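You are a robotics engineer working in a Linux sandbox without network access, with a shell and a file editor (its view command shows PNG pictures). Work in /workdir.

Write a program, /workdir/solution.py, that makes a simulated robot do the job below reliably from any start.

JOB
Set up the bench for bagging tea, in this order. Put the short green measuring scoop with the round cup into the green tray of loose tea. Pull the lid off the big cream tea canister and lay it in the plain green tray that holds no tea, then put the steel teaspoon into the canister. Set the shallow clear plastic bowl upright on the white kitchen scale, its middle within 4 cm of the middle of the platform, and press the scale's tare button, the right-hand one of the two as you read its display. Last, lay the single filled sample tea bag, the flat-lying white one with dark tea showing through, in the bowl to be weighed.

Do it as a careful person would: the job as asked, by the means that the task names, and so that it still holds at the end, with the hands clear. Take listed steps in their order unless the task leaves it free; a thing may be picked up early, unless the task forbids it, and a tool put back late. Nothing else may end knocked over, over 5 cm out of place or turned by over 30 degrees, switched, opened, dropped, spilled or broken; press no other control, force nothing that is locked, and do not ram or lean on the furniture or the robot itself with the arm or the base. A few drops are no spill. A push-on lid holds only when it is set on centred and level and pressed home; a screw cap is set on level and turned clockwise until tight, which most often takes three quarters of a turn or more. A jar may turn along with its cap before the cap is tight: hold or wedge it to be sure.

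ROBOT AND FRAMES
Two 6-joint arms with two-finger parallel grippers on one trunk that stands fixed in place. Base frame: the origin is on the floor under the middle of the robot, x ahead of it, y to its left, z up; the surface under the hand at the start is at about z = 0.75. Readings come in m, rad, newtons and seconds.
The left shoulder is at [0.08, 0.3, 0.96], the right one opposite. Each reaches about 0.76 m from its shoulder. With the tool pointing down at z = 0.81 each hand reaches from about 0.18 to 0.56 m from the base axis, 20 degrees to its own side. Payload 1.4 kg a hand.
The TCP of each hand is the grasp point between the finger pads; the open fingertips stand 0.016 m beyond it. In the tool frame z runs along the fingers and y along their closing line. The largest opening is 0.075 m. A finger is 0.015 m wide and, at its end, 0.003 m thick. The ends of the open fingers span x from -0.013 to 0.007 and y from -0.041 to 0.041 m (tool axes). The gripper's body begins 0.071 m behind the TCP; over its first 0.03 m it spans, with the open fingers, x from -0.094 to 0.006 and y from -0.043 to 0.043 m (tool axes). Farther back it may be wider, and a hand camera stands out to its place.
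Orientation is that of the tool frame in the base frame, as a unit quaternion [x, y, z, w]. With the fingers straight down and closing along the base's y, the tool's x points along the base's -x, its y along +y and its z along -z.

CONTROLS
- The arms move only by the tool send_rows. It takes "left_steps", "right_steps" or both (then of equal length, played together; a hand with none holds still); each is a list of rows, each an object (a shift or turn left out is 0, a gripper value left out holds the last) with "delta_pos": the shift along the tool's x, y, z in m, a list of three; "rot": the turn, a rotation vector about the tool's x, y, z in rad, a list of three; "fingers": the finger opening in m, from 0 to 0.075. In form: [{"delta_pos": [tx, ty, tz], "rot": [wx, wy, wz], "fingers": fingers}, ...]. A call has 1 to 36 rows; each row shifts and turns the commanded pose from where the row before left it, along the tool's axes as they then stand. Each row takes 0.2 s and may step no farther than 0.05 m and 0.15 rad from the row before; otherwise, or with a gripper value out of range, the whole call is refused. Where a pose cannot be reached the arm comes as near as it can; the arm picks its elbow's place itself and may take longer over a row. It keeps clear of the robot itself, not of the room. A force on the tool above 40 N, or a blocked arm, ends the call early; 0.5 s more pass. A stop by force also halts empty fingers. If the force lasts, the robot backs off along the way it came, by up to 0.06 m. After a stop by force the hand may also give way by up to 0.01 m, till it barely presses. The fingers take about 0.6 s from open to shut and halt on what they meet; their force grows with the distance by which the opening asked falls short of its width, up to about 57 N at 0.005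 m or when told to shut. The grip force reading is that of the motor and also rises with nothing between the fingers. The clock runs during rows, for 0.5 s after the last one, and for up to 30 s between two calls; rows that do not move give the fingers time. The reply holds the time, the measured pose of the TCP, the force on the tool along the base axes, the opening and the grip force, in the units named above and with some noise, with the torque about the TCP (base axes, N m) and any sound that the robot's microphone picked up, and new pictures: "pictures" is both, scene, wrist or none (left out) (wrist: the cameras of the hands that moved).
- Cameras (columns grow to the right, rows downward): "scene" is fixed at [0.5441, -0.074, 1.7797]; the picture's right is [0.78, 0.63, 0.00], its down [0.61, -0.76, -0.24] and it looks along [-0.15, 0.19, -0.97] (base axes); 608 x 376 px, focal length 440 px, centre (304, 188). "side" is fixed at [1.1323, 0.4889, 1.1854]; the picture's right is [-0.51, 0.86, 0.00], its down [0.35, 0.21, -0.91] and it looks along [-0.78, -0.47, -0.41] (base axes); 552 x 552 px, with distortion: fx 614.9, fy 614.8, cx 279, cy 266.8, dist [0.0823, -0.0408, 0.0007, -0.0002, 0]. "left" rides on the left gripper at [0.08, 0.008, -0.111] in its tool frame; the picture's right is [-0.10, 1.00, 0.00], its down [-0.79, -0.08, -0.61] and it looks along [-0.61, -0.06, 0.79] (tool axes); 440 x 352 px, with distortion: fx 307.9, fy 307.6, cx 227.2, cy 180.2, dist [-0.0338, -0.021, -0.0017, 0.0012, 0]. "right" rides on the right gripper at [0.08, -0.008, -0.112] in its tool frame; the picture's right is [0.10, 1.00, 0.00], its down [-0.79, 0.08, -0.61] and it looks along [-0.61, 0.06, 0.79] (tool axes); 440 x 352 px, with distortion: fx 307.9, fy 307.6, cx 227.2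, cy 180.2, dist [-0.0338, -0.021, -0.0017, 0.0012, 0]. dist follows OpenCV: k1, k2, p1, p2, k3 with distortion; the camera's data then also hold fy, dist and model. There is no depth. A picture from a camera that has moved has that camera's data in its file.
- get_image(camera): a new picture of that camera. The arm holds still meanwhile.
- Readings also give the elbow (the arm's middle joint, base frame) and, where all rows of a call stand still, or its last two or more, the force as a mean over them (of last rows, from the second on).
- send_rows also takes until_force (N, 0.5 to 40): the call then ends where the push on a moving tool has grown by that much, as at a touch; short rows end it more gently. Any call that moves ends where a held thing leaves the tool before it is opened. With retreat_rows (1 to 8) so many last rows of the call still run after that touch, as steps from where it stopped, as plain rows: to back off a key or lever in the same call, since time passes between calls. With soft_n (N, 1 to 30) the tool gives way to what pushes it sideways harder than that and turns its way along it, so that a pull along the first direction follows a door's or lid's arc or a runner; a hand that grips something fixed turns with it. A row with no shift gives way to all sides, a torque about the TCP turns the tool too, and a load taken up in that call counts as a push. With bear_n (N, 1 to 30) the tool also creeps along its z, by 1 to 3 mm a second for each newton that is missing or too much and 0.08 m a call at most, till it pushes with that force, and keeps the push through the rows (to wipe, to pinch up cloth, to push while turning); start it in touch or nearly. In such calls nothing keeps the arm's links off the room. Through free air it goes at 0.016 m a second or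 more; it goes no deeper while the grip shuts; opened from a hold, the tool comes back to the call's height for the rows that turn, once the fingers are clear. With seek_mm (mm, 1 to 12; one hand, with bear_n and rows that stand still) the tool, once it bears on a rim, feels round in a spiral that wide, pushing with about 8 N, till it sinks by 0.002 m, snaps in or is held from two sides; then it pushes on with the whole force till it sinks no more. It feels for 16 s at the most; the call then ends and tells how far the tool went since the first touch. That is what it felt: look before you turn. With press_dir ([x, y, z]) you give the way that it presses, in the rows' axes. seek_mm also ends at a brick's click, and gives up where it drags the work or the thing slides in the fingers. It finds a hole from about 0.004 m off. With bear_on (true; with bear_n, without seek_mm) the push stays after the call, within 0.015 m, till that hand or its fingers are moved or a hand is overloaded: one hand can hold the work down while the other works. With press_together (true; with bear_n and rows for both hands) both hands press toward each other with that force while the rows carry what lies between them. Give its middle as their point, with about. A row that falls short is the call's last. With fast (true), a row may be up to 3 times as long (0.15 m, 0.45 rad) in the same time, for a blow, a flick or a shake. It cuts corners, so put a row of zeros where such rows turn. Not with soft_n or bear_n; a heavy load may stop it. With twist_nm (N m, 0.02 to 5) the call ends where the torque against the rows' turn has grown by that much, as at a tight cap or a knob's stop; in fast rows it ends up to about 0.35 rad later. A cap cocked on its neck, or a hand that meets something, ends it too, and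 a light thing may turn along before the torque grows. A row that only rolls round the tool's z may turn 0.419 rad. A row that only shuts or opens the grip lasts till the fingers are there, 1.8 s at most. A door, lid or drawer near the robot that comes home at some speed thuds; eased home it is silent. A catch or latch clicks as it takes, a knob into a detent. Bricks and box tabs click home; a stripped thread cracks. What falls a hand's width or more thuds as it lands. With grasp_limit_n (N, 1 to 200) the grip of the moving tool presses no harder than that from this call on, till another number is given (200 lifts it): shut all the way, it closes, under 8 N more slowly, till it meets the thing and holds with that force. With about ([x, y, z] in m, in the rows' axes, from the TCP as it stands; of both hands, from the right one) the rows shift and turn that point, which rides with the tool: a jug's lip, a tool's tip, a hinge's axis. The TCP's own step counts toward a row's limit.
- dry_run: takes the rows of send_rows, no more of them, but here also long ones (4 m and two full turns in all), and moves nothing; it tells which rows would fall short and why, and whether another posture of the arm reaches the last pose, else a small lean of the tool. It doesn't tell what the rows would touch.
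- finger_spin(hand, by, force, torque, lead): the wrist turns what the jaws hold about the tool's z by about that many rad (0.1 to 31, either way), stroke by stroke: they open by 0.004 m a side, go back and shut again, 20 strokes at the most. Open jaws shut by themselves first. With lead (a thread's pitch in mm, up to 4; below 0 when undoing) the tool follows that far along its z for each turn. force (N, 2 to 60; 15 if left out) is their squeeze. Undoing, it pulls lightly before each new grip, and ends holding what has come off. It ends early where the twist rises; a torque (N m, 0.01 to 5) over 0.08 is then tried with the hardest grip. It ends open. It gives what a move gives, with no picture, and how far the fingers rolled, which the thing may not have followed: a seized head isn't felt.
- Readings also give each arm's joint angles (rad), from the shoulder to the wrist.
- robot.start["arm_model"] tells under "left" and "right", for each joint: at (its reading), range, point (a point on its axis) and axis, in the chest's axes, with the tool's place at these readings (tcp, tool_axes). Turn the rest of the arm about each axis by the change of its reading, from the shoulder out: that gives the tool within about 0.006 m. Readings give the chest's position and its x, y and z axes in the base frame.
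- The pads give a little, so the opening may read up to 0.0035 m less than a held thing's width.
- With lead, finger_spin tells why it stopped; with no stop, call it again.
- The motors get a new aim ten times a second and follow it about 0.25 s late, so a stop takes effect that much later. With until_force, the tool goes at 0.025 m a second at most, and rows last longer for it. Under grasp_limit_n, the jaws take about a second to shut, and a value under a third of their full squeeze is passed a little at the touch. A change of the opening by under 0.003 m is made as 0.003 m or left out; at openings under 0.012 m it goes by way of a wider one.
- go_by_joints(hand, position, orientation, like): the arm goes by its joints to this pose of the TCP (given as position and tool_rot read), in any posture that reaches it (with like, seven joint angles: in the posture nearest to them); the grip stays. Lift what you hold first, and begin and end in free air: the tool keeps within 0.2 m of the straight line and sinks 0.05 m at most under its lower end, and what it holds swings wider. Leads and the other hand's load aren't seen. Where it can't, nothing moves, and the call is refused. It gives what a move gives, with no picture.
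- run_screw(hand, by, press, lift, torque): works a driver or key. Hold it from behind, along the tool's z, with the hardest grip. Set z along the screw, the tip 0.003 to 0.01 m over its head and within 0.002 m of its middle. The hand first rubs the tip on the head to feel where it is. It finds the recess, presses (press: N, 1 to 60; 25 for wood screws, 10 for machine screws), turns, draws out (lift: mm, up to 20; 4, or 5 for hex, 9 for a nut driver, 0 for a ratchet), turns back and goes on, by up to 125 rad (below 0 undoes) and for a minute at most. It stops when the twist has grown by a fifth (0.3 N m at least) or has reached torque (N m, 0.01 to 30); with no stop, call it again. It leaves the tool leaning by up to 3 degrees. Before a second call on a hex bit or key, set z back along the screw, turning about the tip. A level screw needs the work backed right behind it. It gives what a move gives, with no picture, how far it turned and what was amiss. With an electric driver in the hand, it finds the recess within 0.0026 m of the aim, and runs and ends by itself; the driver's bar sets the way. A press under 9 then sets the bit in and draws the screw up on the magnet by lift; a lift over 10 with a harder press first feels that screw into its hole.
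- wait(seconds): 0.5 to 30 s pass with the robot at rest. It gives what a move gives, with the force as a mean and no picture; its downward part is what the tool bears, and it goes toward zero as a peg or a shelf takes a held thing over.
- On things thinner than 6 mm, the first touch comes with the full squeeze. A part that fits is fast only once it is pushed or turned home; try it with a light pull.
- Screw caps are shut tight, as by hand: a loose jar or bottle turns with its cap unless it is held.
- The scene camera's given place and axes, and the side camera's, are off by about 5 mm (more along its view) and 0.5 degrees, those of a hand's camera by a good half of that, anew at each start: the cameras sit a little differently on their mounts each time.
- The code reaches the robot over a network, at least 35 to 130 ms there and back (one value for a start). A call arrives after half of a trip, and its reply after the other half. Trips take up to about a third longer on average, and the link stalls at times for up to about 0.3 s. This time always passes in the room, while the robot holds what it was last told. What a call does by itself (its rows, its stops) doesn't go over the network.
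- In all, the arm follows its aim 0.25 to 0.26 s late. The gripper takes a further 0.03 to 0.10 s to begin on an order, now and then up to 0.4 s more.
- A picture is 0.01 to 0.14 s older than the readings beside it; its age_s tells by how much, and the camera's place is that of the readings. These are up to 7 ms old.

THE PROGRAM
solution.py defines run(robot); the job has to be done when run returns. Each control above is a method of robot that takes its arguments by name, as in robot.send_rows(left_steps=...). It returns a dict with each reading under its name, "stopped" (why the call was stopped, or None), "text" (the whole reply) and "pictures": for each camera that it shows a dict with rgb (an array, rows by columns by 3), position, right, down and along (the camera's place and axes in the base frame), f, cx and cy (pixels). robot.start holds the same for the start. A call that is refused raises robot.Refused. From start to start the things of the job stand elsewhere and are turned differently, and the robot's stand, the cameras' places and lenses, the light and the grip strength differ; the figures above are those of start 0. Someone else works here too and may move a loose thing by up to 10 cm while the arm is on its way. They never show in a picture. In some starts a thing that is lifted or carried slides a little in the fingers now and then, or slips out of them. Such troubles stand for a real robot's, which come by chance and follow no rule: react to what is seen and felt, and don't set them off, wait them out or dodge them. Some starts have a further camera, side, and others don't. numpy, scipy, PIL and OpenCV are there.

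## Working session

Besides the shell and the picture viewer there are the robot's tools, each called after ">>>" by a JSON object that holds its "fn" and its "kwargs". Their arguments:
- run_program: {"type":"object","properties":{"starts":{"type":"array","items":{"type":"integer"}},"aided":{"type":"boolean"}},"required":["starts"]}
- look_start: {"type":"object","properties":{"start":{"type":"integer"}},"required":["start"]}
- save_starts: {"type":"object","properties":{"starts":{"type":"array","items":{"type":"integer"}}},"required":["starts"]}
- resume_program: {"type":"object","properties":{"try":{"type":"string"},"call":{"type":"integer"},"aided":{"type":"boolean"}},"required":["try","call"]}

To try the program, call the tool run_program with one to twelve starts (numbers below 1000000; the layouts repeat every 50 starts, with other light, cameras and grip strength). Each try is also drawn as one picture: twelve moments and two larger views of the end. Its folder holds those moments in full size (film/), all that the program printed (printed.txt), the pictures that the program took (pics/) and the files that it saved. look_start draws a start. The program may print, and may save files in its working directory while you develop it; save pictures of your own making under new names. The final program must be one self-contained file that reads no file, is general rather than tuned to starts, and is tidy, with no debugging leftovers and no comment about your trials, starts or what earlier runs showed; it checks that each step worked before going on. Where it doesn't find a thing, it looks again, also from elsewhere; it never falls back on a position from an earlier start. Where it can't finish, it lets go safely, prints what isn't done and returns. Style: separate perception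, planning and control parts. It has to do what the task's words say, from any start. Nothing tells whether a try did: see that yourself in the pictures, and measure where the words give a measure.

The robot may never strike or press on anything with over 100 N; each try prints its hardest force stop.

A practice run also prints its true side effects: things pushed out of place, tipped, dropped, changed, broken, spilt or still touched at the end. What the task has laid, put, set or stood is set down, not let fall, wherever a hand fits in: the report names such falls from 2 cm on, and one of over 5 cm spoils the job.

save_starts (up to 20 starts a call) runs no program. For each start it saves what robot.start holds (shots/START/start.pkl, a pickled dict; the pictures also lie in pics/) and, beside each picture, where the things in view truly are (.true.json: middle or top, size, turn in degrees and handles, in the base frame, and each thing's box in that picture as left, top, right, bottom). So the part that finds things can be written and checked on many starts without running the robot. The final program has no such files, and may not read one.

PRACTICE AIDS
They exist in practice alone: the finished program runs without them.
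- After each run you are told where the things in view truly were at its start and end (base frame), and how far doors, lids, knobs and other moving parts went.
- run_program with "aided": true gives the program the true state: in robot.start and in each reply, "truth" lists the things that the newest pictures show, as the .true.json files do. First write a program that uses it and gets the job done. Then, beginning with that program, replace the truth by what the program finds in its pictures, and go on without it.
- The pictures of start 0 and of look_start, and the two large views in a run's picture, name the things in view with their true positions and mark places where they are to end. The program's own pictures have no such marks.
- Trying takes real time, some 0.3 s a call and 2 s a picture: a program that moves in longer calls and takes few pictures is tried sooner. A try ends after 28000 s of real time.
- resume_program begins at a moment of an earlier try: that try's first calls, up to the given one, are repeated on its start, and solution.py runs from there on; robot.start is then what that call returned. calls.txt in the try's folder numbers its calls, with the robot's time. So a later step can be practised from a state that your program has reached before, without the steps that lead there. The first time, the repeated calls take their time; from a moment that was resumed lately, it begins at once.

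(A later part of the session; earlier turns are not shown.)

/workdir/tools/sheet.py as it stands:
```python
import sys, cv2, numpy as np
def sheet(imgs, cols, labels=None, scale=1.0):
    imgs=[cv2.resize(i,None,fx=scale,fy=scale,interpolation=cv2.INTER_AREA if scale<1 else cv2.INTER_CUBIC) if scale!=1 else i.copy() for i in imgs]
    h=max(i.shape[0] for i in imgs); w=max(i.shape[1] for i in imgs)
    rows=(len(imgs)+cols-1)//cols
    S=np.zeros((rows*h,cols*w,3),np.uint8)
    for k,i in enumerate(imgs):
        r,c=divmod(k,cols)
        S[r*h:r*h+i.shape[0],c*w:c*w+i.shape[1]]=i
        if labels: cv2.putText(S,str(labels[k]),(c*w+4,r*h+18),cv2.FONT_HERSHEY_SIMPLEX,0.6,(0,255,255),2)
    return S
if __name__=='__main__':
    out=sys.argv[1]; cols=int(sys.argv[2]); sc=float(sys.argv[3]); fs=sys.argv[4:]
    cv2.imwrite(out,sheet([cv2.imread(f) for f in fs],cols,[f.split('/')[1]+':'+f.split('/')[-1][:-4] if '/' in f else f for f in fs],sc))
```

```bash
cd /workdir && cat src/20_vision.py
```

```text
# =====================================================================================
# Perception
# =====================================================================================

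def ramp(values, zero, one):
    return np.clip((values - zero) / (one - zero), 0, 1)


def colour_cues(rgb):
    """Channels in which outlines show as steps, and soft classes (0 to 1) of the bench's colours."""
    red, green, blue = cv2.split(cv2.GaussianBlur(rgb.astype(np.float32), (0, 0), 0.7))
    low, high = np.minimum(np.minimum(red, green), blue), np.maximum(np.maximum(red, green), blue)
    reddish, bluish = np.log((red + 8) / (green + 8)), np.log((blue + 8) / (green + 8))
    return {
        'whiteness': low, 'brightness': high, 'redness': red - green, 'greenness': green - (red + blue) / 2,
        'pale': ramp(low, 70, 115) * ramp(np.abs(reddish), 0.22, 0.12) * ramp(bluish, -0.30, -0.18),
        'green': ramp(-reddish - bluish, 0.40, 0.75) * ramp(reddish, -0.05, -0.15),
        'red': ramp(reddish, 0.10, 0.38),
        'pink': ramp(reddish, 0.12, 0.22) * ramp(reddish, 0.60, 0.45) * ramp(bluish, 0.02, 0.08) * ramp(low, 60, 90),
        'wood': ramp(reddish, 0.05, 0.14) * ramp(reddish, 0.50, 0.38) * ramp(bluish, -0.13, -0.24) * ramp(high, 60, 100),
        'dark': ramp(high, 90, 55),
    }


def sample(image, pixels):
    pixels = pixels.astype(np.float32)
    return cv2.remap(image, pixels[..., 0], pixels[..., 1], cv2.INTER_LINEAR)


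class View:
    """A picture freed of distortion, its camera's pose, and which of its pixels are clear.

    The camera may truly be turned about the pivot, by a twist of the given covariance.
    """

    def __init__(self, picture):
        self.focal = np.array([picture['f'], picture.get('fy', picture['f'])])
        self.centre = np.array([picture['cx'], picture['cy']])
        lens = np.array([[self.focal[0], 0, self.centre[0]], [0, self.focal[1], self.centre[1]], [0, 0, 1]])
        distortion = np.array(picture.get('dist', np.zeros(5)), float)
        self.rgb = cv2.undistort(picture['rgb'], lens, distortion)
        self.cues = colour_cues(self.rgb)
        whole = cv2.undistort(np.ones(self.rgb.shape[:2], np.float32), lens, distortion)
        self.clear = cv2.erode((whole > 0.99).astype(np.float32), np.ones((3, 3)))
        self.position = np.array(picture['position'])
        self.axes = Rotation.from_matrix(np.transpose([picture[key] for key in ('right', 'down', 'along')])).as_matrix()
        self.pivot, self.twist_covariance = self.position, np.eye(3) * 1e-8

    def twisted(self, twist):
        view = copy.copy(self)
        view.position = self.pivot + rotation(twist) @ (self.position - self.pivot)
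        view.axes = rotation(twist) @ self.axes
        return view

    def depth(self, points):
        return (points - self.position) @ self.axes[:, 2]

    def project(self, points):
        local = (points - self.position) @ self.axes
        return local[..., :2] / np.maximum(local[..., 2:], 1e-3) * self.focal + self.centre

    def hide(self, points, margin=0.0):
        """Marks the pixels of the convex solid through these points, grown by the margin, as not clear."""
        points = (points[:, None] + margin * ring(1.0, count=8) @ self.axes.T).reshape(-1, 3)
        points = points[self.depth(points) > 0.02]
        if len(points) > 2:
            cv2.fillConvexPoly(self.clear, cv2.convexHull(np.round(self.project(points)).astype(np.int32)), 0.0)


# ----- What the things look like -----------------------------------------------------

@dataclass
class Patch:
    """Level points of a thing that show one colour class, or with expected=False don't."""
    cue: str
    points: np.ndarray
    expected: bool = True


@dataclass
class Outline:
    """A closed line on a thing, or the silhouette of the convex solid through the points."""
    cue: str
    points: np.ndarray
    sign: int = 1          # 1: the cue is higher inside, -1: lower inside, 0: either
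    solid: bool = False


@dataclass
class Looks:
    patches: list          # to find the thing by
    outlines: list         # to measure it by
    sure: float            # the least quality of a sighting that is believed
    period: float = 2 * np.pi     # the turn after which its patches are the same; 0: round


def egg(z, grow=0.0, count=64):
    """The outline of the scale's body, round the middle of its platform."""
    x, y, _ = ring(1.0, count=count).T
    return np.c_[(0.088 + grow) * x - 0.023, (0.0674 + grow + 0.006 * x) * y, np.full(count, z)]


def ball(radius, half_height, z):
    return np.concatenate([ring(radius * np.cos(a), z + half_height * np.sin(a), 32) for a in np.linspace(-1.4, 1.4, 15)])


def tray_looks(with_tea):
    patches = [Patch('green', frame(TRAY_HALF - 0.007, TRAY_HEIGHT, 0.02)),
               Patch('green', frame(TRAY_HALF + 0.005, TRAY_HEIGHT, 0.02), False),
               Patch('dark', frame((0.08, 0.02), 0.04, 0.03), with_tea)]
    return Looks(patches, [Outline('greenness', frame(TRAY_HALF + 0.001, TRAY_HEIGHT))], 0.50, np.pi)


def lid_looks(seat):
    patches = [Patch('wood', ring(0.005, seat + KNOB_HEIGHT, 6)),
               Patch('pale', np.r_[ring(0.032, seat + 0.02, 8), ring(0.05, seat + 0.02, 16)])]
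    body = np.r_[ring(0.0602, seat, 96), ring(0.0602, seat + 0.017, 96), ring(0.056, seat + 0.021, 96)]
    outlines = [Outline('whiteness', body, 1, True), Outline('whiteness', ball(0.0108, 0.008, seat + 0.039), -1, True)]
    return Looks(patches, outlines, 0.45, 0.0)


def open_canister_looks():
    patches = [Patch('dark', np.r_[ring(0.05, CAN_HEIGHT, 24), ring(0.03, CAN_HEIGHT, 8)]),
               Patch('edge', ring(CAN_RADIUS - 0.002, CAN_HEIGHT)), Patch('dark', ring(0.0585, CAN_HEIGHT, 24), False)]
    return Looks(patches, [Outline('brightness', ring(CAN_RADIUS - 0.0015, CAN_HEIGHT, 96), -1)], 0.60, 0.0)


def scoop_looks():
    handle = both_sides(path([(0.027, 0.0074, 0.0245), (0.046, 0.0055, 0.0245), (0.0486, 0.003, 0.0245),
                              (0.0486, 0.0, 0.0245)], 0.003))
    rim = ring(0.0256, SCOOP_HEIGHT)
    patches = [Patch('green', ring(0.019, SCOOP_HEIGHT, 12)), Patch('edge', rim), Patch('edge', handle)]
    return Looks(patches, [Outline('brightness', rim, 0), Outline('whiteness', handle, 0)], 0.64)


def spoon_looks():
    handle = both_sides(path([(-0.069, 0.0, 0.0034), (-0.069, 0.002, 0.0034), (-0.065, 0.005, 0.0034),
                              (-0.02, 0.0035, 0.0087), (0.026, 0.0022, 0.0145)]))
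    head = ring(1.0, count=24) * [0.0214, 0.0141, 0] + [0.048, 0, 0.0105]
    patches = [Patch('red', path([(-0.064, 0, 0.006), (0.02, 0, 0.006)], 0.006), False),
               Patch('red', both_sides(path([(-0.064, 0.011, 0.006), (0.02, 0.011, 0.006)], 0.012))),
               Patch('red', both_sides(path([(0.04, 0.007, 0.01), (0.058, 0.006, 0.01)], 0.006)), False),
               Patch('red', both_sides(path([(0.03, 0.02, 0.01), (0.06, 0.022, 0.01)], 0.01)))]
    return Looks(patches, [Outline('redness', handle, -1), Outline('redness', head, -1)], 0.60)


def bowl_looks():
    patches = [Patch('pale', np.r_[ring(0.073, BOWL_HEIGHT, 32), ring(0.04, BOWL_HEIGHT, 12)]),
               Patch('pale', ring(0.087, BOWL_HEIGHT, 32), False)]
    return Looks(patches, [Outline('whiteness', ring(0.0802, BOWL_HEIGHT, 96))], 0.60, 0.0)


def scale_looks(loaded):
    """A loaded scale is known by its front alone, since the bowl hides the rest."""
    def shown(points):
        return points[points[:, 0] < -0.055] if loaded else points

    display = frame((0.0105, 0.0232), 0.025, 0.004, -0.0702)
    patches = [Patch('pale', shown(egg(0.016, -0.007, 48))), Patch('pale', shown(egg(0.016, 0.008, 48)), False),
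               Patch('edge', display)]
    outlines = [Outline('whiteness', display, -1), Outline('whiteness', shown(np.r_[egg(0.011), egg(0.0173)]), 1, True)]
    outlines += [Outline('whiteness', ring(0.006, 0.0227, 16, (-0.09, y)), -1) for y in (-0.0105, 0.0105)]
    if not loaded:
        patches.append(Patch('edge', ring(0.0533, PLATFORM_HEIGHT, 32)))
        outlines.append(Outline('whiteness', ring(0.0533, PLATFORM_HEIGHT, 64)))
    return Looks(patches, outlines, 0.52)


def bag_looks():
    seam = path([(-0.043, 0.0352, 0.0095), (-0.025, 0.0344, 0.009), (0, 0.0366, 0.008), (0.042, 0.0376, 0.007)])
    outline = np.r_[seam, path([(0.0516, 0.033, 0.007), (0.0516, -0.012, 0.007)]), seam[::-1] * [1, -1, 1],
                    path([(-0.0494, -0.026, 0.0045), (-0.0494, 0.026, 0.0045)])]
    patches = [Patch('pale', np.r_[frame(BAG_HALF - 0.008, 0.008, 0.012), ring(0.012, 0.008, 4)]),
               Patch('pale', frame(BAG_HALF + 0.008, 0.008, 0.012), False),
               Patch('red', both_sides(path([(-0.04, 0.046, 0.008), (0.045, 0.046, 0.008)], 0.012)))]
    return Looks(patches, [Outline('whiteness', outline)], 0.62, np.pi)


def basket_looks():
    patches = [Patch('pink', frame(BASKET_HALF - 0.005, BASKET_HEIGHT, 0.02)),
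               Patch('pink', frame(BASKET_HALF + 0.008, BASKET_HEIGHT, 0.02), False),
               Patch('red', frame((0.08, 0.015), 0.05, 0.03), False)]
    return Looks(patches, [Outline('whiteness', frame(BASKET_HALF, BASKET_HEIGHT))], 0.42, np.pi)


LOOKS = {'tea tray': tray_looks(True), 'plain tray': tray_looks(False), 'scoop': scoop_looks(),
         'canister': lid_looks(LID_SEAT), 'open canister': open_canister_looks(), 'lid': lid_looks(0.0),
         'spoon': spoon_looks(), 'bowl': bowl_looks(), 'scale': scale_looks(False), 'loaded scale': scale_looks(True),
         'bag': bag_looks(), 'basket': basket_looks(),
         'scoop on tea': Looks([Patch('green', np.r_[ring(0.021, 0.02, 16), ring(0.012, 0.02, 8)]),
                                Patch('dark', ring(0.035, 0.02, 24))], [], 0.0, 0.0)}


# ----- Finding a thing ---------------------------------------------------------------

CELL = 0.002
EDGE_DIRECTIONS = 8


def outward_normals(loop):
    along = np.roll(loop, -1, 0) - np.roll(loop, 1, 0)
    normals = np.c_[along[:, 1], -along[:, 0]] / (np.linalg.norm(along, axis=1, keepdims=True) + 1e-9)
    return normals * np.sign(cv2.contourArea(loop.astype(np.float32), oriented=True))


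def agreement_maps(view, patch, xs, ys, foot):
    """Seen from above at the patch's height: how well each cell agrees with the patch, from 0 to 1.

    An 'edge' patch has one map for each direction of its line. Hidden cells count half.
    """
    pixels = view.project(np.stack(np.broadcast_arrays(xs, ys[:, None], foot + patch.points[0, 2]), -1))
    if patch.cue == 'edge':
        shade = cv2.GaussianBlur(sample(view.cues['brightness'] + view.cues['whiteness'], pixels), (0, 0), 0.7)
        slope = cv2.Sobel(shade, cv2.CV_32F, 1, 0) + 1j * cv2.Sobel(shade, cv2.CV_32F, 0, 1)
        doubled = slope ** 2 / (np.abs(slope) ** 2 + 25 ** 2)
        angles = np.arange(EDGE_DIRECTIONS) * np.pi / EDGE_DIRECTIONS
        maps = [0.5 + 0.5 * (doubled * np.exp(-2j * angle)).real.astype(np.float32) for angle in angles]
    else:
        shown = sample(view.cues[patch.cue], pixels)
        maps = [shown if patch.expected else 1 - shown]
    return 0.5 + (np.array(maps) - 0.5) * sample(view.clear, pixels)


def search(view, guess, span, yaws=None):
    """Slides and turns a thing's patches within the span of the guess. Gives the best pose and its score, 0 to 1."""
    kind, looks, foot = guess.kind, LOOKS[guess.kind], guess.place[2]
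    size = max(np.linalg.norm(patch.points[:, :2], axis=1).max() for patch in looks.patches)
    border = int(size / CELL) + 2
    stride = 2 if size > 0.1 else 1
    columns, rows = 2 * (np.broadcast_to(span, 2) / CELL).astype(int) + 1
    xs, ys = (middle + CELL * (np.arange(-border, count + border) - count // 2)
              for middle, count in zip(guess.place, (columns, rows)))
    maps = [agreement_maps(view, patch, xs, ys, foot) for patch in looks.patches]
    best, best_score = None, -1.0
    if yaws is None:
        yaws = np.linspace(0, looks.period, int(looks.period * size / (2 * stride * CELL)) + 1, endpoint=False)
    for yaw in yaws:
        score = 1.0
        for patch, layers in zip(looks.patches, maps):
            points = (patch.points @ turn('z', yaw).T)[:, :2]
            chosen = np.round(bearing(outward_normals(points)) / np.pi * len(layers)).astype(int) % len(layers)
            total = np.zeros((len(range(0, rows, stride)), len(range(0, columns, stride))), np.float32)
            for layer, (column, row) in zip(chosen, np.round(points / CELL).astype(int) + border):
                total += layers[layer, row:row + rows:stride, column:column + columns:stride]
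            score = score * total / len(points)
        row, column = np.unravel_index(score.argmax(), score.shape)
        if score[row, column] > best_score:
            best_score = score[row, column]
            best = Thing(kind, np.array([xs[border + column * stride], ys[border + row * stride], foot]), yaw)
    return best, float(max(best_score, 0.0)) ** (1 / len(maps))


# ----- Measuring a thing -------------------------------------------------------------

def nearest_edges(view, outline, pixels, normals, reach):
    """For each point of an outline: how far off along its normal the best edge is, and how strong."""
    steps = np.arange(-reach - 1, reach + 1.01, 0.5)
    probes = pixels[:, None] + normals[:, None] * steps[:, None]
    profiles = sample(view.cues[outline.cue], probes)
    clear = sample(view.clear, probes) > 0.99
    falls = (profiles[:, :-4] - profiles[:, 4:]) * (clear[:, :-4] & clear[:, 4:])
    falls = (falls * outline.sign if outline.sign else np.abs(falls)) * np.exp(-0.5 * (steps[2:-2] / reach) ** 2)
    return steps[2:-2][falls.argmax(1)], falls.max(1), clear[:, len(steps) // 2]


def fit(view, outlines, world_points, start, prior, covariance, play):
    """Changes a state, from start on, until the outlines lie on edges of the picture.

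    world_points(points, state) places the outlines; play is how far off they may be at the start.
    Gives the state, its covariance, the share of the outlines in clear view, and the share of
    that which lies on an edge.
    """
    state, information = np.array(start, float), np.linalg.inv(covariance)
    pixels_per_metre = view.focal[0] / max(view.depth(world_points(outlines[0].points, state)).mean(), 0.1)
    finest = max(2.0, 0.0012 * pixels_per_metre)
    for reach in np.r_[np.geomspace(max(play * pixels_per_metre, 4.0), finest, 5), finest]:
        slopes, offsets, strengths, seen = [], [], [], []
        for outline in outlines:
            points = outline.points
            pixels = view.project(world_points(points, state))
            if outline.solid:
                hull = cv2.convexHull(pixels.astype(np.float32), returnPoints=False).ravel()
                points, pixels = points[hull], pixels[hull]
            normals = outward_normals(pixels)
            for collected, values in zip((offsets, strengths, seen), nearest_edges(view, outline, pixels, normals, reach)):
                collected.append(values)
            nudged = [view.project(world_points(points, state + 1e-5 * unit)) for unit in np.eye(len(state))]
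            slopes.append((((nudged - pixels) * normals).sum(-1) / 1e-5).T)
        slopes, offsets, strengths, seen = map(np.concatenate, (slopes, offsets, strengths, seen))
        trust = 0.2 * ramp(strengths, 2, 16) * seen
        step = np.zeros(len(state))
        for _ in range(8):
            misfit = offsets - slopes @ step
            weights = trust / (1 + (2 * misfit / reach) ** 2) ** 2
            normal = slopes.T @ (slopes * weights[:, None]) + information
            step = np.linalg.solve(normal, slopes.T @ (weights * offsets) - information @ (state - prior))
        state += step
    on_edge = seen & (np.abs(misfit) < 0.65 * finest) & (strengths > 4)
    return state, np.linalg.inv(normal), seen.mean(), on_edge.sum() / max(seen.sum(), 1)


@dataclass
class Sighting:
    thing: Thing
    quality: float
    twist: np.ndarray
    twist_covariance: np.ndarray


def mean_cue(view, cue, points):
    """The mean of a cue over those of the points that are in clear view."""
    pixels = view.project(points)[None]
    clear = sample(view.clear, pixels)
    return float((sample(view.cues[cue], pixels) * clear).sum() / max(clear.sum(), 1.0))


def measure(view, found, twist, expected=None):
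    """Fits a thing's pose and the camera's twist together; an expected pose helps to tell them apart.

    Gives the sighting, its quality being the share of the visible outlines that lie on edges, and the share visible.
    """
    prior, spread = np.r_[found.place, found.yaw, 0, 0, 0], np.array([0.03, 0.03, 0.005, 0.2])
    if expected:
        prior[:2], spread[:2] = expected.place[:2], 0.012
        swing = wrap(2 * (expected.yaw - found.yaw)) / 2
        if abs(swing) < 0.12:
            prior[3], spread[3] = found.yaw + swing, 0.03 + abs(swing)

    def world_points(points, state):
        placed = Thing(found.kind, state[:3], state[3]).point(points)
        return view.pivot + (placed - view.pivot) @ rotation(state[4:])

    start, covariance = np.r_[found.place, found.yaw, twist], block_diag(np.diag(spread ** 2), view.twist_covariance)
    state, covariance, seen, support = fit(view, LOOKS[found.kind].outlines, world_points, start, prior, covariance, 0.006)
    return Sighting(Thing(found.kind, state[:3], wrap(state[3])), support, state[4:], covariance[4:, 4:]), seen


def sight_from(view, twist, guess, span, trusted):
    """Searches and measures with the camera taken as so twisted."""
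    found, score = search(view.twisted(twist), guess, span)
    if found.kind == 'bag':
        halves = [mean_cue(view.twisted(twist), 'whiteness', found.point(ring(0.012, 0.01, 8, (x, 0))))
                  for x in (-0.024, 0.024)]
        found.yaw += np.pi * (halves[0] > halves[1])
    doubt = 2 * np.sqrt(np.trace(view.twist_covariance)) * np.linalg.norm(found.place - view.pivot)
    expected = trusted and level_distance(found.place, guess.place) < 0.02 + doubt
    sighting, seen = measure(view, found, twist, guess if expected else None)
    sighting.quality *= score * ramp(seen, 0.2, 0.5) * (1.2 if expected else 1.0)
    return sighting


def sight(view, guess, span, trusted=False):
    """Looks for a thing within the span of the guess; a trusted guess helps to tell the camera's twist."""
    twists = [np.zeros(3)]
    if np.trace(view.twist_covariance) > np.radians(3) ** 2:
        twists = [np.radians([x, y, 0]) for x in (-3.5, 0, 3.5) for y in (-3.5, 0, 3.5)]
    best = max((sight_from(view, twist, guess, span, trusted) for twist in twists), key=lambda s: s.quality)
    return best if best.quality >= LOOKS[guess.kind].sure else None


def confirm(view, thing):
    """Measures a thing again, from a view that may show only a part of it, if it is still where it was."""
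    found, score = search(view, thing, 0.016, thing.yaw + np.radians([-4, 0, 4]))
    sighting, seen = measure(view, found, np.zeros(3), thing)
    sighting.quality *= ramp(score, 0.45, 0.6) * ramp(seen, 0.1, 0.25)
    return sighting if sighting.quality >= 0.6 else None


# ----- Whether a thing is in its place -----------------------------------------------

def disc(radius, z):
    return np.concatenate([ring(r, z, round(1500 * r)) for r in np.arange(0.005, radius + 1e-6, 0.005)])


def bare_tea(view, tray, spots):
    """For spots in the tray's frame: the share of their surroundings that shows nothing but tea."""
    return np.array([mean_cue(view, 'dark', tray.point(spot + disc(0.035, 0.01))) for spot in spots])


def scoop_in_tea(view, tray):
    scoop, score = search(view, Thing('scoop on tea', tray.place + TEA_DEPTH * UP), (0.11, 0.045))
    judged('scoop', score, tray.local(scoop.place))
    return score > 0.72


def lid_in_tray(view, tray):
    lid, score = search(view, Thing('lid', tray.place + 0.025 * UP), (0.13, 0.08))
    judged('lid', score, tray.local(lid.place))
    return score > 0.6 and (np.abs(tray.local(lid.place)[:2]) < (0.09, 0.028)).all()


def bag_in_bowl(view, bowl):
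    """The tea in the bag darkens a good part of the bowl's bottom."""
    pixels = view.project(bowl.point(disc(0.05, 0.012)))[None]
    brightness = sample(view.cues['brightness'], pixels)[sample(view.clear, pixels) > 0.99]
    judged('bag', np.percentile(brightness, 15) / np.percentile(brightness, 90), len(brightness))
    return len(brightness) > 100 and np.percentile(brightness, 15) < 0.82 * np.percentile(brightness, 90)


# ----- The cameras on the hands ------------------------------------------------------

# A finger's silhouette from its back round the tip to the edge of its inner face (y = 0), and its root.
FINGER = np.array([(8, 18.1, -42.7), (7, 6.9, -13.1), (6, 2.9, 14.8), (6, 0.5, 15.3), (-4, 0, 15), (-12, 0, 7.3),
                   (-26, 0, -12.7), (-38, 0, -31.7)]) / 1000
FINGER_ROOT = np.array([(8, 7, -13), (8, 27, -60), (8, 0, -60), (-62, 0, -60), (-26, 0, -13)]) / 1000
PALM = np.array([(x, y, z) for x, z in ((5, -61), (5, -85), (-94, -61)) for y in (-75, 75)]) / 1000


class HandCamera:
    """Learns from each picture how the camera sits on its hand and how the wrist is off its reading."""

    def __init__(self, kinematics):
        self.kinematics = kinematics
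        self.mount, self.mount_covariance = np.zeros(3), np.eye(3) * 0.003 ** 2
        self.wrist_axes, self.wrist_covariance = np.eye(3), np.eye(3) * np.radians(3) ** 2

    def view(self, picture, place, axes, opening):
        """The picture with the camera's true pose as far as it is known, from the hand's pose as read."""
        def both_fingers(points):
            return [(points + [0, opening / 2, 0]) * [1, side, 1] for side in (-1, 1)]

        def world_points(points, mount):
            return place + (points + mount) @ axes.T

        view = View(picture)
        if opening > 0.02:
            outlines = [Outline('brightness', points, -1) for points in both_fingers(path(FINGER, 0.0025))]
            covariance = self.mount_covariance + np.eye(3) * 0.0002 ** 2
            play = 0.001 + np.sqrt(np.trace(covariance))
            mount, covariance, _, support = fit(view, outlines, world_points, self.mount, self.mount, covariance, play)
            if support > 0.6:
                self.mount, self.mount_covariance = mount, covariance
        for solid in (*both_fingers(FINGER[1:7]), *both_fingers(FINGER_ROOT), PALM):
            view.hide(world_points(solid, self.mount), 0.0015)
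        self.wrist_axes = axes @ self.kinematics.roll(place, axes).T
        covariance = self.wrist_covariance + np.eye(3) * np.radians(0.4) ** 2
        view.position, view.pivot = view.position - axes @ self.mount, place
        view.twist_covariance = self.wrist_axes @ covariance @ self.wrist_axes.T
        return view.twisted(self.wrist_axes @ self.kinematics.wrist_error)

    def learn(self, sighting):
        """Takes over the twist found in the latest view."""
        self.kinematics.wrist_error += self.wrist_axes.T @ sighting.twist
        self.wrist_covariance = self.wrist_axes.T @ sighting.twist_covariance @ self.wrist_axes
```

```bash
cd /workdir && cat dev/harness.py dev/truth.py tools/brief.sh build.sh; ls tools runs; ls runs/010_start1; cat tools/lib.py
```

```text
# ---------------- development harness ----------------
import builtins, pickle, traceback, time
np.set_printoptions(precision=1,suppress=True,linewidth=220)
_out=open('out.txt','w'); LOG=[]; TRUTH={}; STATE={'n':0,'clock':0}
def dprint(*a): builtins.print(f"[{STATE['n']}|{STATE['clock']:.0f}s]",*a,file=_out,flush=True)
def print(*a): builtins.print(*a); dprint('PRINT',*a)
def mm(v): return np.round(np.asarray(v)*1000).astype(int)
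WATCH=('measuring scoop','tea tray','stock canister','spare tray','teaspoon','weighing bowl','scale platform','sample tea bag','lid','pink basket'); LASTPOS={}
class Spy:
    def __init__(s,r): s.r=r; s.start=r.start; s.Refused=r.Refused; s.seen(r.start)
    def seen(s,rep):
        for t in rep.get('truth') or []:
            n=t['name']; c=np.array(t.get('centre',t.get('top'))); TRUTH[n]=t
            if n in WATCH:
                if n in LASTPOS and np.linalg.norm(c-LASTPOS[n])>0.006 and n!=TNAME.get(STATE.get('held')):
                    dprint('MOVED',n,mm(LASTPOS[n]),'->',mm(c),'tilt',t.get('tilt'),'hands',*(mm(rep[k+'_position']) for k in('left','right') if k+'_position' in rep)); LASTPOS[n]=c
                elif n not in LASTPOS or n==TNAME.get(STATE.get('held')): LASTPOS[n]=c
        STATE['clock']=rep.get('clock',STATE['clock'])
        txt=rep.get('text','')
        for l in txt.split('\n'):
            if 'sound' in l.lower() or 'heard' in l.lower(): dprint('SOUND',l)
        if rep.get('stopped'): dprint('STOPPED',rep['stopped'])
        STATE['last']=rep
        return rep
    def __getattr__(s,n):
        def call(**k):
            STATE['n']+=1
            return s.seen(getattr(s.r,n)(**k))
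        return call
TNAME={'scoop':'measuring scoop','canister':'lid','lid':'lid','spoon':'teaspoon','bowl':'weighing bowl','bag':'sample tea bag','tare':'tare button'}
def tstr(kind):
    if TNAME.get(kind) not in [t['name'] for t in STATE['last'].get('truth') or []]: return ''
    t=TRUTH.get(TNAME.get(kind))
    return '' if not t else f"T{mm(t.get('centre',t.get('top')))} yaw{t.get('yaw',0):.0f} tilt{t.get('tilt',0)} z{mm(t['foot_top_z']) if 'foot_top_z' in t else ''}"
def desc(k,p,A):
    q=k.inverse(p,A)[0]; return 'pit%.0f lat%.0f roll%.0f rm%.2f'%(np.degrees(np.pi-q[1:4].sum()),np.degrees(q[4]-np.pi/2),np.degrees(q[5]),k.room(p,A))
def snap(a,tag,cam=None):
    cam=cam or a.side; r=a.robot.get_image(camera=cam)
    LOG.append(dict(tag=tag,cam=cam,side=a.side,pic=r['pictures'][cam],p=a.place.copy(),R=a.read_axes.copy(),opening=a.opening,truth=r.get('truth'),eps=a.kinematics.wrist_error.copy(),mount=a.camera.mount.copy(),load=a.load))
SNAP=('over',)
def judged(what,score,where): dprint('   JUDGE',what,'%.3f'%score,mm(where) if np.ndim(where) else where)
STEPS=[]
def stepped(arm,place,press): STEPS.append('%d/%d/%.0f'%(1000*(arm.place[2]-place[2]),1000*press,arm.force[2]))
def note(tag,kind,arm,value,place,axes):
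    if tag in('lifted','release','over','down','left'): kind=STATE.get('held') or kind
    if STEPS and tag in('at','down','touch'): dprint('    steps z/press/f',' '.join(STEPS)); STEPS.clear()
    if tag in('hold','release'): dprint(tag,kind,arm.side,'%.2f'%value,mm(place),desc(arm.kinematics,place,axes)); return
    if tag=='at': STATE['held']=kind
    if tag=='left': STATE['held']=None
    if tag in SNAP: snap(arm,f'{kind} {tag}')
    dprint(' ',tag,kind,'err',mm(arm.place-place),'deg',np.degrees(rotation_vector(arm.axes@axes.T)),'lead',mm(arm.aim_place-arm.place),'f',arm.force,'open %.1f'%(arm.opening*1000),arm.reply[arm.side+'_gripper_force'],tstr(kind))
_look=Arm.look
def look(a):
    eps=a.kinematics.wrist_error.copy(); cov=a.camera.wrist_covariance.copy(); v=_look(a)
    LOG.append(dict(tag='look',cam=a.side,side=a.side,pic=a.reply['pictures'][a.side],p=a.place.copy(),R=a.read_axes.copy(),opening=a.opening,truth=a.reply.get('truth'),eps=eps,cov=cov,mount=a.camera.mount.copy(),load=a.load))
    STATE['arm']=a
    return v
Arm.look=look
_scene=Bench.scene_view
def scene_view(b):
    v=_scene(b); r=STATE['last']; LOG.append(dict(tag='scene',cam='scene',pic=r['pictures']['scene'],truth=r.get('truth'),clear=np.packbits(v.clear>0.5))); STATE['arm']=None
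    return v
Bench.scene_view=scene_view
def report(g,guess,span,trusted,sure,t0,how):
    try: W=true_things(TRUTH)
    except Exception: W={}
    L=LOOKS[guess.kind]
    t=W.get({'open canister':'canister','loaded scale':'scale'}.get(guess.kind,guess.kind)); a=STATE.get('arm')
    LOG[-1].setdefault('sights',[]).append((guess.kind,guess.place,guess.yaw,span,trusted,g.thing.place.copy(),g.thing.yaw,g.twist,g.quality))
    LOG[-1]['tag']=f'{how} {guess.kind} {g.quality:.2f}' if a else 'scene'
    dprint(f"   {how}#{len(LOG)-1} {a.side[0] if a else 'S'} {guess.kind} q{g.quality:.2f}{'' if g.quality>=sure else ' FAIL'}",mm(g.thing.place),'yaw%.0f'%np.degrees(g.thing.yaw),
           *(('err',mm(g.thing.place-t.place),'%.0f'%np.degrees(wrap(2*(g.thing.yaw-t.yaw))/2) if L.period else '') if t else ()),*(('tw',np.degrees(g.twist)) if a else ()))
_measure=measure; SEEN=[]
def measure(*a,**k):
    r=_measure(*a,**k); SEEN.append(r[0]); return r
_sight=sight
def sight(view,guess,span,trusted=False):
    SEEN.clear(); r=_sight(view,guess,span,trusted)
    report(max(SEEN,key=lambda s:s.quality),guess,span,trusted,LOOKS[guess.kind].sure,0,'see'); return r
_confirm=confirm
def confirm(view,thing):
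    SEEN.clear(); r=_confirm(view,thing)
    report(SEEN[-1],thing,0.016,True,0 if r else 9,0,'conf'); return r
_run=run
def run(robot):
    try: _run(Spy(robot))
    except Exception: dprint(traceback.format_exc()); raise
    finally: pickle.dump(LOG,open('log.pkl','wb'))
def true_things(T):
    """the truth list as Things"""
    if isinstance(T,list): T={t['name']:t for t in T}
    out={}
    def foot(n,z=None):
        t=T[n]; c=np.array(t.get('centre',t.get('top')),float); c[2]=t['foot_top_z'][0] if z is None else z; return c
    Y=lambda n,o=0: wrap(np.radians(T[n]['yaw']+o))
    if 'tea tray' in T:
        out['tea tray']=Thing('tea tray',foot('tea tray'),Y('tea tray',90))
    if 'spare tray' in T: out['plain tray']=Thing('plain tray',foot('spare tray',0.75),Y('spare tray',90))
    if 'measuring scoop' in T:
        y=Y('measuring scoop'); out['scoop']=Thing('scoop',foot('measuring scoop')-0.0118*direction(y),y)
    if 'stock canister' in T: out['canister']=Thing('canister',foot('stock canister'))
    if 'lid' in T: out['lid']=Thing('lid',foot('lid'))
    if 'teaspoon' in T: out['spoon']=Thing('spoon',foot('teaspoon'),Y('teaspoon'))
    if 'weighing bowl' in T: out['bowl']=Thing('bowl',foot('weighing bowl'))
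    if 'scale platform' in T:
        p=foot('scale platform',0.75); y=np.radians(-15)
        if 'tare button' in T: y=bearing(p-T['tare button']['centre'])-np.arctan2(0.0105,0.09)
        out['scale']=Thing('scale',p,y)
    if "foot_top_z" in T.get("sample tea bag",{}): out['bag']=Thing('bag',foot('sample tea bag',0.75),Y('sample tea bag',90))
    if 'pink basket' in T: out['basket']=Thing('basket',foot('pink basket'),Y('pink basket',90))
    elif 'tea tray' in T: out['basket']=Thing('basket',foot('tea tray')+[-0.055,-0.332,0],np.radians(-1))
    return out
#!/bin/sh
# brief.sh RUNPREFIX [pattern]
for f in /workdir/runs/$1*/out.txt; do echo "== $(basename $(dirname $f))"; grep -E "${2:-MOVED|STOPPED|PRINT|JUDGE|Traceback|Error| [lr] .*FAIL|SOUND}" $f | cut -c1-${3:-170}; done
#!/bin/sh
cd /workdir
if [ "$1" = final ]; then cat src/*.py > solution.py; else cat src/*.py dev/truth.py dev/harness.py $1 > solution.py; fi
python3 -m py_compile solution.py
runs:
003_start0
004_start1
005_start1
006_start1
006_start2
007_start21
007_start3
007_start5
007_start8
008_start0
009_start0
009_start1
009_start3
009_start5
010_start1
010_start2
010_start3
010_start4
010_start6
010_start7
010_start8
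010_start9

tools:
avg.py
brief.sh
bundle.py
colstat.py
common.py
fing.py
fing2.py
fit0.py
fit1.py
fits.py
lib.py
logsheet.py
ls.py
multi.py
plot.py
rect1.py
sheet.py
t_check.py
t_false.py
t_plan.py
t_rel.py
t_search.py
t_spoon.py
t_wrist.py
calls.txt
film
film.png
log.pkl
out.txt
pics
printed.txt
solution.py
import pickle, json, sys, os, glob, time, numpy as np, cv2
sys.path.insert(0,'/workdir/tools')
from sheet import sheet
np.set_printoptions(precision=3,suppress=True,linewidth=200)
for _f in sorted(glob.glob('/workdir/src/*.py')): exec(compile(open(_f).read(),_f,'exec'))
def load(s):
    d=pickle.load(open(f'/workdir/shots/{s}/start.pkl','rb'))
    T={}
    for c in ('scene','side','left','right'):
        for t in json.load(open(f'/workdir/shots/{s}/pics/000_{c}.true.json'))['things']: T.setdefault(t['name'],t)
    return d,T
exec(open('/workdir/dev/truth.py').read())
def draw(view,things,s=1.5):
    im=view.rgb[:,:,::-1].copy(); im[view.clear<0.5]=im[view.clear<0.5]//2+np.array([60,0,0],np.uint8)
    im=cv2.resize(im,None,fx=s,fy=s,interpolation=cv2.INTER_CUBIC)
    for t in things:
        for o in LOOKS[t.kind].outlines:
            uv=view.project(t.point(o.points))
            if o.solid: uv=cv2.convexHull(uv.astype(np.float32))[:,0]
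            for u in uv:
                if abs(u).max()<3000: cv2.circle(im,tuple(np.round((u+.5)*s-.5).astype(int)),1,(255,255,0),-1)
    return im
_D0=None
def runlog(name):
    run=(glob.glob(f'/workdir/runs/{name}')+sorted(glob.glob(f'/workdir/runs/{name}*')))[0]; return pickle.load(open(run+'/log.pkl','rb'))
def kin(side):
    global _D0
    if _D0 is None: _D0=load(0)[0]
    return Kinematics(_D0['arm_model'][side],np.array(_D0['chest position']))
def replay(l):
    """the View of a log entry"""
    if l['cam']=='scene':
        v=View(l['pic'])
        if 'clear' in l: v.clear=np.unpackbits(l['clear'])[:v.clear.size].reshape(v.clear.shape).astype(np.float32)
        return v
    k=kin(l['side']); k.wrist_error=l['eps'].copy(); c=HandCamera(k); c.mount=l['mount'].copy(); c.mount_covariance=np.eye(3)*0.0002**2
    c.wrist_covariance=l.get('cov',np.eye(3)*np.radians(0.3)**2)
    v=c.view(l['pic'],l['p'],l['R'],l['opening'])
    if l.get('load') is not None: v.hide(l['p']+l['load']@k.as_true(l['p'],l['R']).T,0.006)
    return v
def truth_at(L,i):
    T={}
    for l in L[:i+1]:
        for t in l.get('truth') or []: T[t['name']]=t
    return T
```

```bash
cd /workdir && grep -n "" runs/010_start1/out.txt | sed -n '/hold spoon/,$p' | cut -c1-230 | head -70
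```

```text
60:[110|115s] hold spoon left -0.57 [ 414 -103  765] pit19 lat1 roll-56 rm0.46
61:[114|119s]    conf#25 l spoon q0.84 [429 -80 750] yaw73 err [  2 -13   0] -1 tw [ 0. -0.  0.]
62:[125|128s]     steps z/press/f 19/0/2 14/-1/1 9/-2/1 5/-2/2 5/1/4 5/5/4 5/9/5 4/13/7
63:[125|128s]   at spoon err [0 1 5] deg [ 0.2  0.  -0. ] lead [ 2  0 -8] f [-4.   6.8  3.4] open 26.3 0.1 T[427 -67 757] yaw74 tilt0 z[750 764]
64:[126|129s]   shut spoon err [0 0 5] deg [ 0.   0.1 -0. ] lead [ 1  1 -8] f [-4.3  6.4  2.6] open 0.0 37.1 T[427 -67 757] yaw74 tilt0 z[750 764]
65:[127|130s] PRINT Trouble: the fingers missed the spoon.
66:[132|139s]    see#26 S open canister q0.96 [485 266 744] yaw0 err [16 -4 -6] 
67:[132|139s]    see#26 S spoon q0.99 [441 -75 750] yaw74 err [14 -8  0] 0
68:[136|145s]    see#27 l open canister q1.04 [469 270 747] yaw0 err [ 0  0 -3]  tw [ 0.1 -0.   0.1]
69:[139|146s] MOVED measuring scoop [625 104 781] -> [656  80 781] tilt 26 hands [463   9 860] [ 241 -341 1000]
70:[139|146s] MOVED tea tray [702 120 780] -> [732 100 780] tilt 0 hands [463   9 860] [ 241 -341 1000]
71:[139|146s] MOVED stock canister [470 270 800] -> [484   0 807] tilt 91 hands [463   9 860] [ 241 -341 1000]
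72:[139|146s] MOVED spare tray [691 286 754] -> [702 283 754] tilt None hands [463   9 860] [ 241 -341 1000]
73:[139|146s] MOVED weighing bowl [470 100 769] -> [238  35  60] tilt 145 hands [463   9 860] [ 241 -341 1000]
74:[139|146s] MOVED sample tea bag [ 440 -200  757] -> [ 438 -209  757] tilt 93 hands [463   9 860] [ 241 -341 1000]
75:[139|146s] MOVED lid [655 114 806] -> [686  92 806] tilt 26 hands [463   9 860] [ 241 -341 1000]
76:[139|150s] SOUND heard: thud, thud
77:[140|151s]    see#28 l spoon q0.30 FAIL [391  13 750] yaw97 err [-11 128   3] 12 tw [-0.  0. -0.]
78:[140|151s] PRINT Trouble: the spoon is not where it was.
79:[141|151s] MOVED stock canister [484   0 807] -> [476   5 808] tilt 90 hands [447  15 906] [ 241 -341 1000]
80:[147|161s]    see#29 S open canister q0.14 FAIL [340 267 747] yaw0 err [-136  262   20] 
81:[147|161s]    see#29 S spoon q0.92 [ 416 -122  750] yaw88 err [14 -7  3] 3
82:[152|169s]    see#30 r open canister q0.18 FAIL [470 155 749] yaw-0 err [ -6 150  22]  tw [ 0.5  2.1 -0. ]
83:[152|169s] PRINT Trouble: the open canister is not where it was.
84:[161|178s]    see#31 S open canister q0.46 FAIL [796  94 750] yaw0 err [320  89  23] 
85:[161|178s]    see#31 S spoon q0.94 [ 416 -123  750] yaw88 err [14 -8  3] 3
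86:[166|183s]    see#32 r open canister q0.33 FAIL [ 255 -152  751] yaw-0 err [-221 -157   24]  tw [-1.3  1.1  0.2]
87:[171|188s]    see#33 r open canister q0.38 FAIL [397 -42 751] yaw0 err [-79 -47  24]  tw [-0.8  2.   0. ]
88:[178|196s]    see#34 l open canister q0.18 FAIL [268 186 749] yaw0 err [-208  181   22]  tw [ 0.1 -0.   0. ]
89:[182|200s]    see#35 l open canister q0.04 FAIL [271 293 750] yaw-0 err [-205  288   23]  tw [-0. -0.  0.]
90:[187|206s]    see#36 r open canister q0.02 FAIL [ 561 -179  749] yaw-0 err [  85 -184   22]  tw [ 1.8 -2.2  0.2]
91:[192|212s]    see#37 r open canister q0.00 FAIL [490 -91 750] yaw0 err [ 14 -96  23]  tw [-0.1 -0.5 -0.8]
92:[195|214s] MOVED stock canister [476   5 808] -> [469 -33 807] tilt 91 hands [424  76 798] [ 260 -360 1016]
93:[196|218s]    see#38 l open canister q0.00 FAIL [439 126 750] yaw-0 err [-30 159  21]  tw [-0. -0. -0.]
94:[197|218s] MOVED stock canister [469 -33 807] -> [ 504 -116  807] tilt 91 hands [443 -27 803] [ 260 -361 1016]
95:[200|222s]    see#39 l open canister q0.00 FAIL [442 197 750] yaw0 err [-64 314  21]  tw [ 0.  0. -0.]
96:[200|222s] PRINT Trouble: the open canister was not found.
97:[207|230s]    see#40 S open canister q0.47 FAIL [797  93 750] yaw-0 err [291 210  21] 
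98:[207|230s]    see#40 S spoon q0.92 [ 416 -122  750] yaw88 err [14 -7  4] 3
99:[212|235s]    see#41 r open canister q0.22 FAIL [ 324 -230  752] yaw-0 err [-182 -113   23]  tw [-1.   2.5  0.2]
100:[217|241s]    see#42 r open canister q0.06 FAIL [ 503 -227  749] yaw-0 err [  -3 -110   20]  tw [ 1.3 -1.5  0.3]
101:[221|246s]    see#43 l open canister q0.13 FAIL [281  53 750] yaw-0 err [-225  170   21]  tw [-0.  0. -0.]
102:[225|251s]    see#44 l open canister q0.02 FAIL [299 292 750] yaw-0 err [-207  409   21]  tw [-0.  0.  0.]
103:[230|257s]    see#45 r open canister q0.07 FAIL [ 505 -227  749] yaw-0 err [  -1 -110   20]  tw [ 1.4 -1.6  0.3]
104:[231|257s] MOVED weighing bowl [238  35  60] -> [244  36  57] tilt 148 hands [405 327 852] [ 259 -366 1016]
105:[235|263s]    see#46 r open canister q0.07 FAIL [ 500 -232  749] yaw-0 err [  -6 -115   20]  tw [ 0.7 -1.  -0. ]
106:[239|269s]    see#47 l open canister q0.00 FAIL [444  73 750] yaw-0 err [-62 190  21]  tw [-0.  0.  0.]
107:[242|271s] MOVED stock canister [ 504 -116  807] -> [ 503 -122  808] tilt 90 hands [424 180 785] [ 259 -366 1015]
108:[243|273s]    see#48 l open canister q0.00 FAIL [440 130 750] yaw0 err [-63 252  21]  tw [0. 0. 0.]
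109:[243|273s] PRINT Trouble: the open canister was not found.
110:[250|281s]    see#49 S open canister q0.46 FAIL [796  95 750] yaw0 err [293 217  21] 
111:[250|281s]    see#49 S spoon q0.90 [ 416 -122  750] yaw88 err [14 -7  4] 3
112:[255|287s]    see#50 r open canister q0.06 FAIL [ 488 -245  750] yaw0 err [ -15 -123   21]  tw [-0.3  0.3 -0.1]
113:[260|292s]    see#51 r open canister q0.27 FAIL [ 323 -248  751] yaw-0 err [-180 -126   22]  tw [-0.9  1.6  0.3]
114:[264|298s]    see#52 l open canister q0.20 FAIL [274  17 749] yaw-0 err [-229  139   20]  tw [-0.1  0.  -0.1]
115:[268|303s]    see#53 l open canister q0.00 FAIL [280 296 750] yaw-0 err [-223  418   21]  tw [-0. -0.  0.]
116:[273|309s]    see#54 r open canister q0.09 FAIL [ 507 -230  749] yaw-0 err [   4 -108   20]  tw [ 1.6 -1.8  0.3]
117:[278|314s]    see#55 r open canister q0.10 FAIL [ 505 -231  749] yaw-0 err [   2 -109   20]  tw [ 1.5 -1.6  0.3]
118:[282|320s]    see#56 l open canister q0.00 FAIL [437  74 751] yaw-0 err [-66 196  22]  tw [-0.1  0.   0. ]
119:[286|325s]    see#57 l open canister q0.00 FAIL [440 189 750] yaw-0 err [-68 314  21]  tw [-0. -0.  0.]
120:[286|325s] PRINT Trouble: the open canister was not found.
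121:[292|333s] PRINT Not done: put the teaspoon into the canister; set the bowl on the scale; press the tare button; lay the sample bag in the bowl.
```

```bash
cd /workdir && grep -n "" runs/010_start3/out.txt | sed -n '/left canister/,$p' | cut -c1-230 | head -60
```

```text
49:[85|91s]   left canister err [  2 -12  69] deg [ 0.6 -0.7 -0.3] lead [ 1 -2 10] f [-1.1  0.9 -1.4] open 46.4 0.2 T[571 219 796] yaw88 tilt21 z[753 839]
50:[89|96s]    JUDGE lid 0.852 [-9 14 25]
51:[90|96s]    see#18 S open canister q0.76 [359 256 758] yaw0 err [14 15  8] 
52:[90|96s]    see#18 S spoon q0.90 [366 -86 750] yaw0 err [16 14  0] 0
53:[92|99s]    see#19 l open canister q1.13 [346 244 751] yaw-0 err [1 3 1]  tw [-0.3 -0.2 -0.3]
54:[94|102s]    see#20 l spoon q0.82 [ 353 -122  751] yaw1 err [  3 -22   1] 1 tw [ 0.   0.  -0.1]
55:[94|102s] hold spoon left -0.29 [ 304 -123  765] pit13 lat27 roll63 rm0.99
56:[98|106s]    conf#21 l spoon q0.82 [ 358 -125  753] yaw2 err [  8 -25   3] 2 tw [ 0.3  0.3 -0.8]
57:[106|112s]     steps z/press/f 45/0/1 45/4/2 45/8/2 45/12/0
58:[106|112s]   at spoon err [-1  5 48] deg [-0.3  2.  -1.6] lead [  2 -11 -57] f [ 0.8 -1.5 -1.9] open 26.2 0.0 T[ 350 -100  757] yaw0 tilt0 z[750 764]
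59:[107|114s]   shut spoon err [-1  5 49] deg [-0.2  2.1 -1.4] lead [  2 -11 -59] f [-1.6  2.5 -1. ] open 0.0 40.9 T[ 350 -100  757] yaw0 tilt0 z[750 764]
60:[108|114s] PRINT Trouble: the fingers missed the spoon.
61:[113|118s]    see#22 S open canister q0.96 [360 258 750] yaw0 err [15 17  0] 
62:[113|118s]    see#22 S spoon q0.48 FAIL [ 438 -206  753] yaw-176 err [  88 -106    3] 4
63:[115|121s]    see#23 l open canister q0.00 FAIL [466 124 751] yaw0 err [ 121 -117    1]  tw [0. 0. 0.]
64:[115|121s] PRINT Trouble: the open canister is not where it was.
65:[118|123s]    see#24 S open canister q0.96 [360 258 749] yaw0 err [15 17 -1] 
66:[118|123s]    see#24 S spoon q0.38 FAIL [462 -40 753] yaw-168 err [112  60   3] 12
67:[121|126s]    see#25 r open canister q0.32 FAIL [ 390 -148  750] yaw-0 err [  45 -389    0]  tw [-0.3  0.4  0.6]
68:[124|129s]    see#26 r open canister q0.24 FAIL [555   6 749] yaw-0 err [ 210 -235   -1]  tw [ 1.6 -1.5  0.5]
69:[129|134s]    see#27 l open canister q0.00 FAIL [459 -29 750] yaw-0 err [ 114 -270    0]  tw [-0.  0.  0.]
70:[131|136s]    see#28 l open canister q0.00 FAIL [240 130 750] yaw0 err [-105 -111    0]  tw [0. 0. 0.]
71:[134|139s]    see#29 r open canister q0.15 FAIL [ 481 -270  749] yaw-0 err [ 136 -511   -1]  tw [ 0.9 -1.1  0.2]
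72:[138|145s]    see#30 r open canister q0.08 FAIL [ 454 -229  751] yaw-0 err [ 109 -470    1]  tw [0.5 1.2 0.1]
73:[143|150s]    see#31 l open canister q0.00 FAIL [668 -30 750] yaw-0 err [ 323 -271    0]  tw [-0. -0.  0.]
74:[146|152s]    see#32 l open canister q0.00 FAIL [440 130 750] yaw0 err [  95 -111    0]  tw [0. 0. 0.]
75:[146|152s] PRINT Trouble: the open canister was not found.
76:[155|159s]    see#33 S open canister q0.96 [360 258 749] yaw0 err [15 17 -1] 
77:[155|159s]    see#33 S spoon q0.84 [366 -85 753] yaw1 err [16 15  3] 1
78:[158|162s]    see#34 l open canister q0.00 FAIL [217 128 749] yaw0 err [-128 -113   -1]  tw [0. 0. 0.]
79:[158|162s] PRINT Trouble: the open canister is not where it was.
80:[171|172s]    see#35 S open canister q0.96 [360 258 749] yaw0 err [15 17 -1] 
81:[171|172s]    see#35 S spoon q0.64 [385 -86 753] yaw-1 err [35 14  3] -1
82:[176|176s]    see#36 r open canister q0.18 FAIL [ 246 -386  751] yaw-0 err [ -99 -627    1]  tw [ 1.5 -0.3  0.2]
83:[181|180s]    see#37 r open canister q0.16 FAIL [ 231 -210  750] yaw-0 err [-114 -451    0]  tw [-0.  -0.5  0. ]
84:[186|186s]    see#38 l open canister q0.00 FAIL [570 -57 751] yaw0 err [ 225 -298    1]  tw [-0.1  0.3  0.1]
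85:[188|187s]    see#39 l open canister q0.00 FAIL [240 130 750] yaw0 err [-105 -111    0]  tw [0. 0. 0.]
86:[193|192s]    see#40 r open canister q0.35 FAIL [ 593 -161  751] yaw0 err [ 248 -402    1]  tw [-1.   1.9  0.1]
87:[198|197s]    see#41 r open canister q0.25 FAIL [ 581 -174  752] yaw0 err [ 236 -415    2]  tw [-0.3  2.7 -0.1]
88:[203|202s]    see#42 l open canister q0.00 FAIL [430 -65 749] yaw-0 err [  85 -306   -1]  tw [ 0.1 -0.2 -0. ]
89:[208|206s]    see#43 l open canister q0.00 FAIL [440 130 750] yaw0 err [  95 -111    0]  tw [0. 0. 0.]
90:[208|206s] PRINT Trouble: the open canister was not found.
91:[221|215s]    see#44 S open canister q0.96 [360 258 749] yaw0 err [15 17 -1] 
92:[221|215s]    see#44 S spoon q0.91 [365 -86 753] yaw0 err [15 14  3] 0
93:[226|220s]    see#45 l open canister q0.00 FAIL [217 128 749] yaw0 err [-128 -113   -1]  tw [0. 0. 0.]
94:[226|220s] PRINT Trouble: the open canister is not where it was.
95:[238|230s] PRINT Not done: put the teaspoon into the canister; set the bowl on the scale; press the tare button; lay the sample bag in the bowl.
```

```bash
cd /workdir && sed -n '92,118p' runs/010_start3/calls.txt | cut -c1-330; echo; sed -n '124,142p' runs/010_start1/calls.txt | cut -c1-330
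```

```text
92 98.7 s send_rows
93 101.3 s send_rows
94 102.1 s send_rows
95 103.8 s send_rows
96 104.6 s send_rows
97 105.4 s send_rows
98 106.2 s send_rows
99 107.0 s send_rows
100 107.8 s send_rows
101 108.6 s send_rows
102 109.4 s send_rows
103 110.2 s send_rows
104 111.0 s send_rows
105 111.8 s send_rows
106 112.5 s send_rows
107 113.5 s send_rows
108 114.3 s send_rows
109 115.3 s send_rows
110 116.9 s send_rows
111 117.7 s send_rows
112 118.5 s send_rows
113 118.6 s get_image
114 120.2 s send_rows
115 121.0 s send_rows
116 121.8 s send_rows
117 122.8 s send_rows
118 122.9 s get_image

124 127.3 s send_rows
125 128.1 s send_rows
126 129.1 s send_rows
127 129.9 s send_rows
128 130.8 s send_rows
129 132.4 s send_rows
130 133.2 s send_rows
131 138.8 s send_rows
132 138.9 s get_image
133 140.6 s send_rows
134 141.3 s send_rows
135 143.8 s send_rows
136 144.6 s send_rows
137 145.5 s send_rows
138 146.3 s send_rows
139 150.3 s send_rows
140 151.0 s send_rows
141 152.3 s send_rows
142 153.2 s send_rows
```

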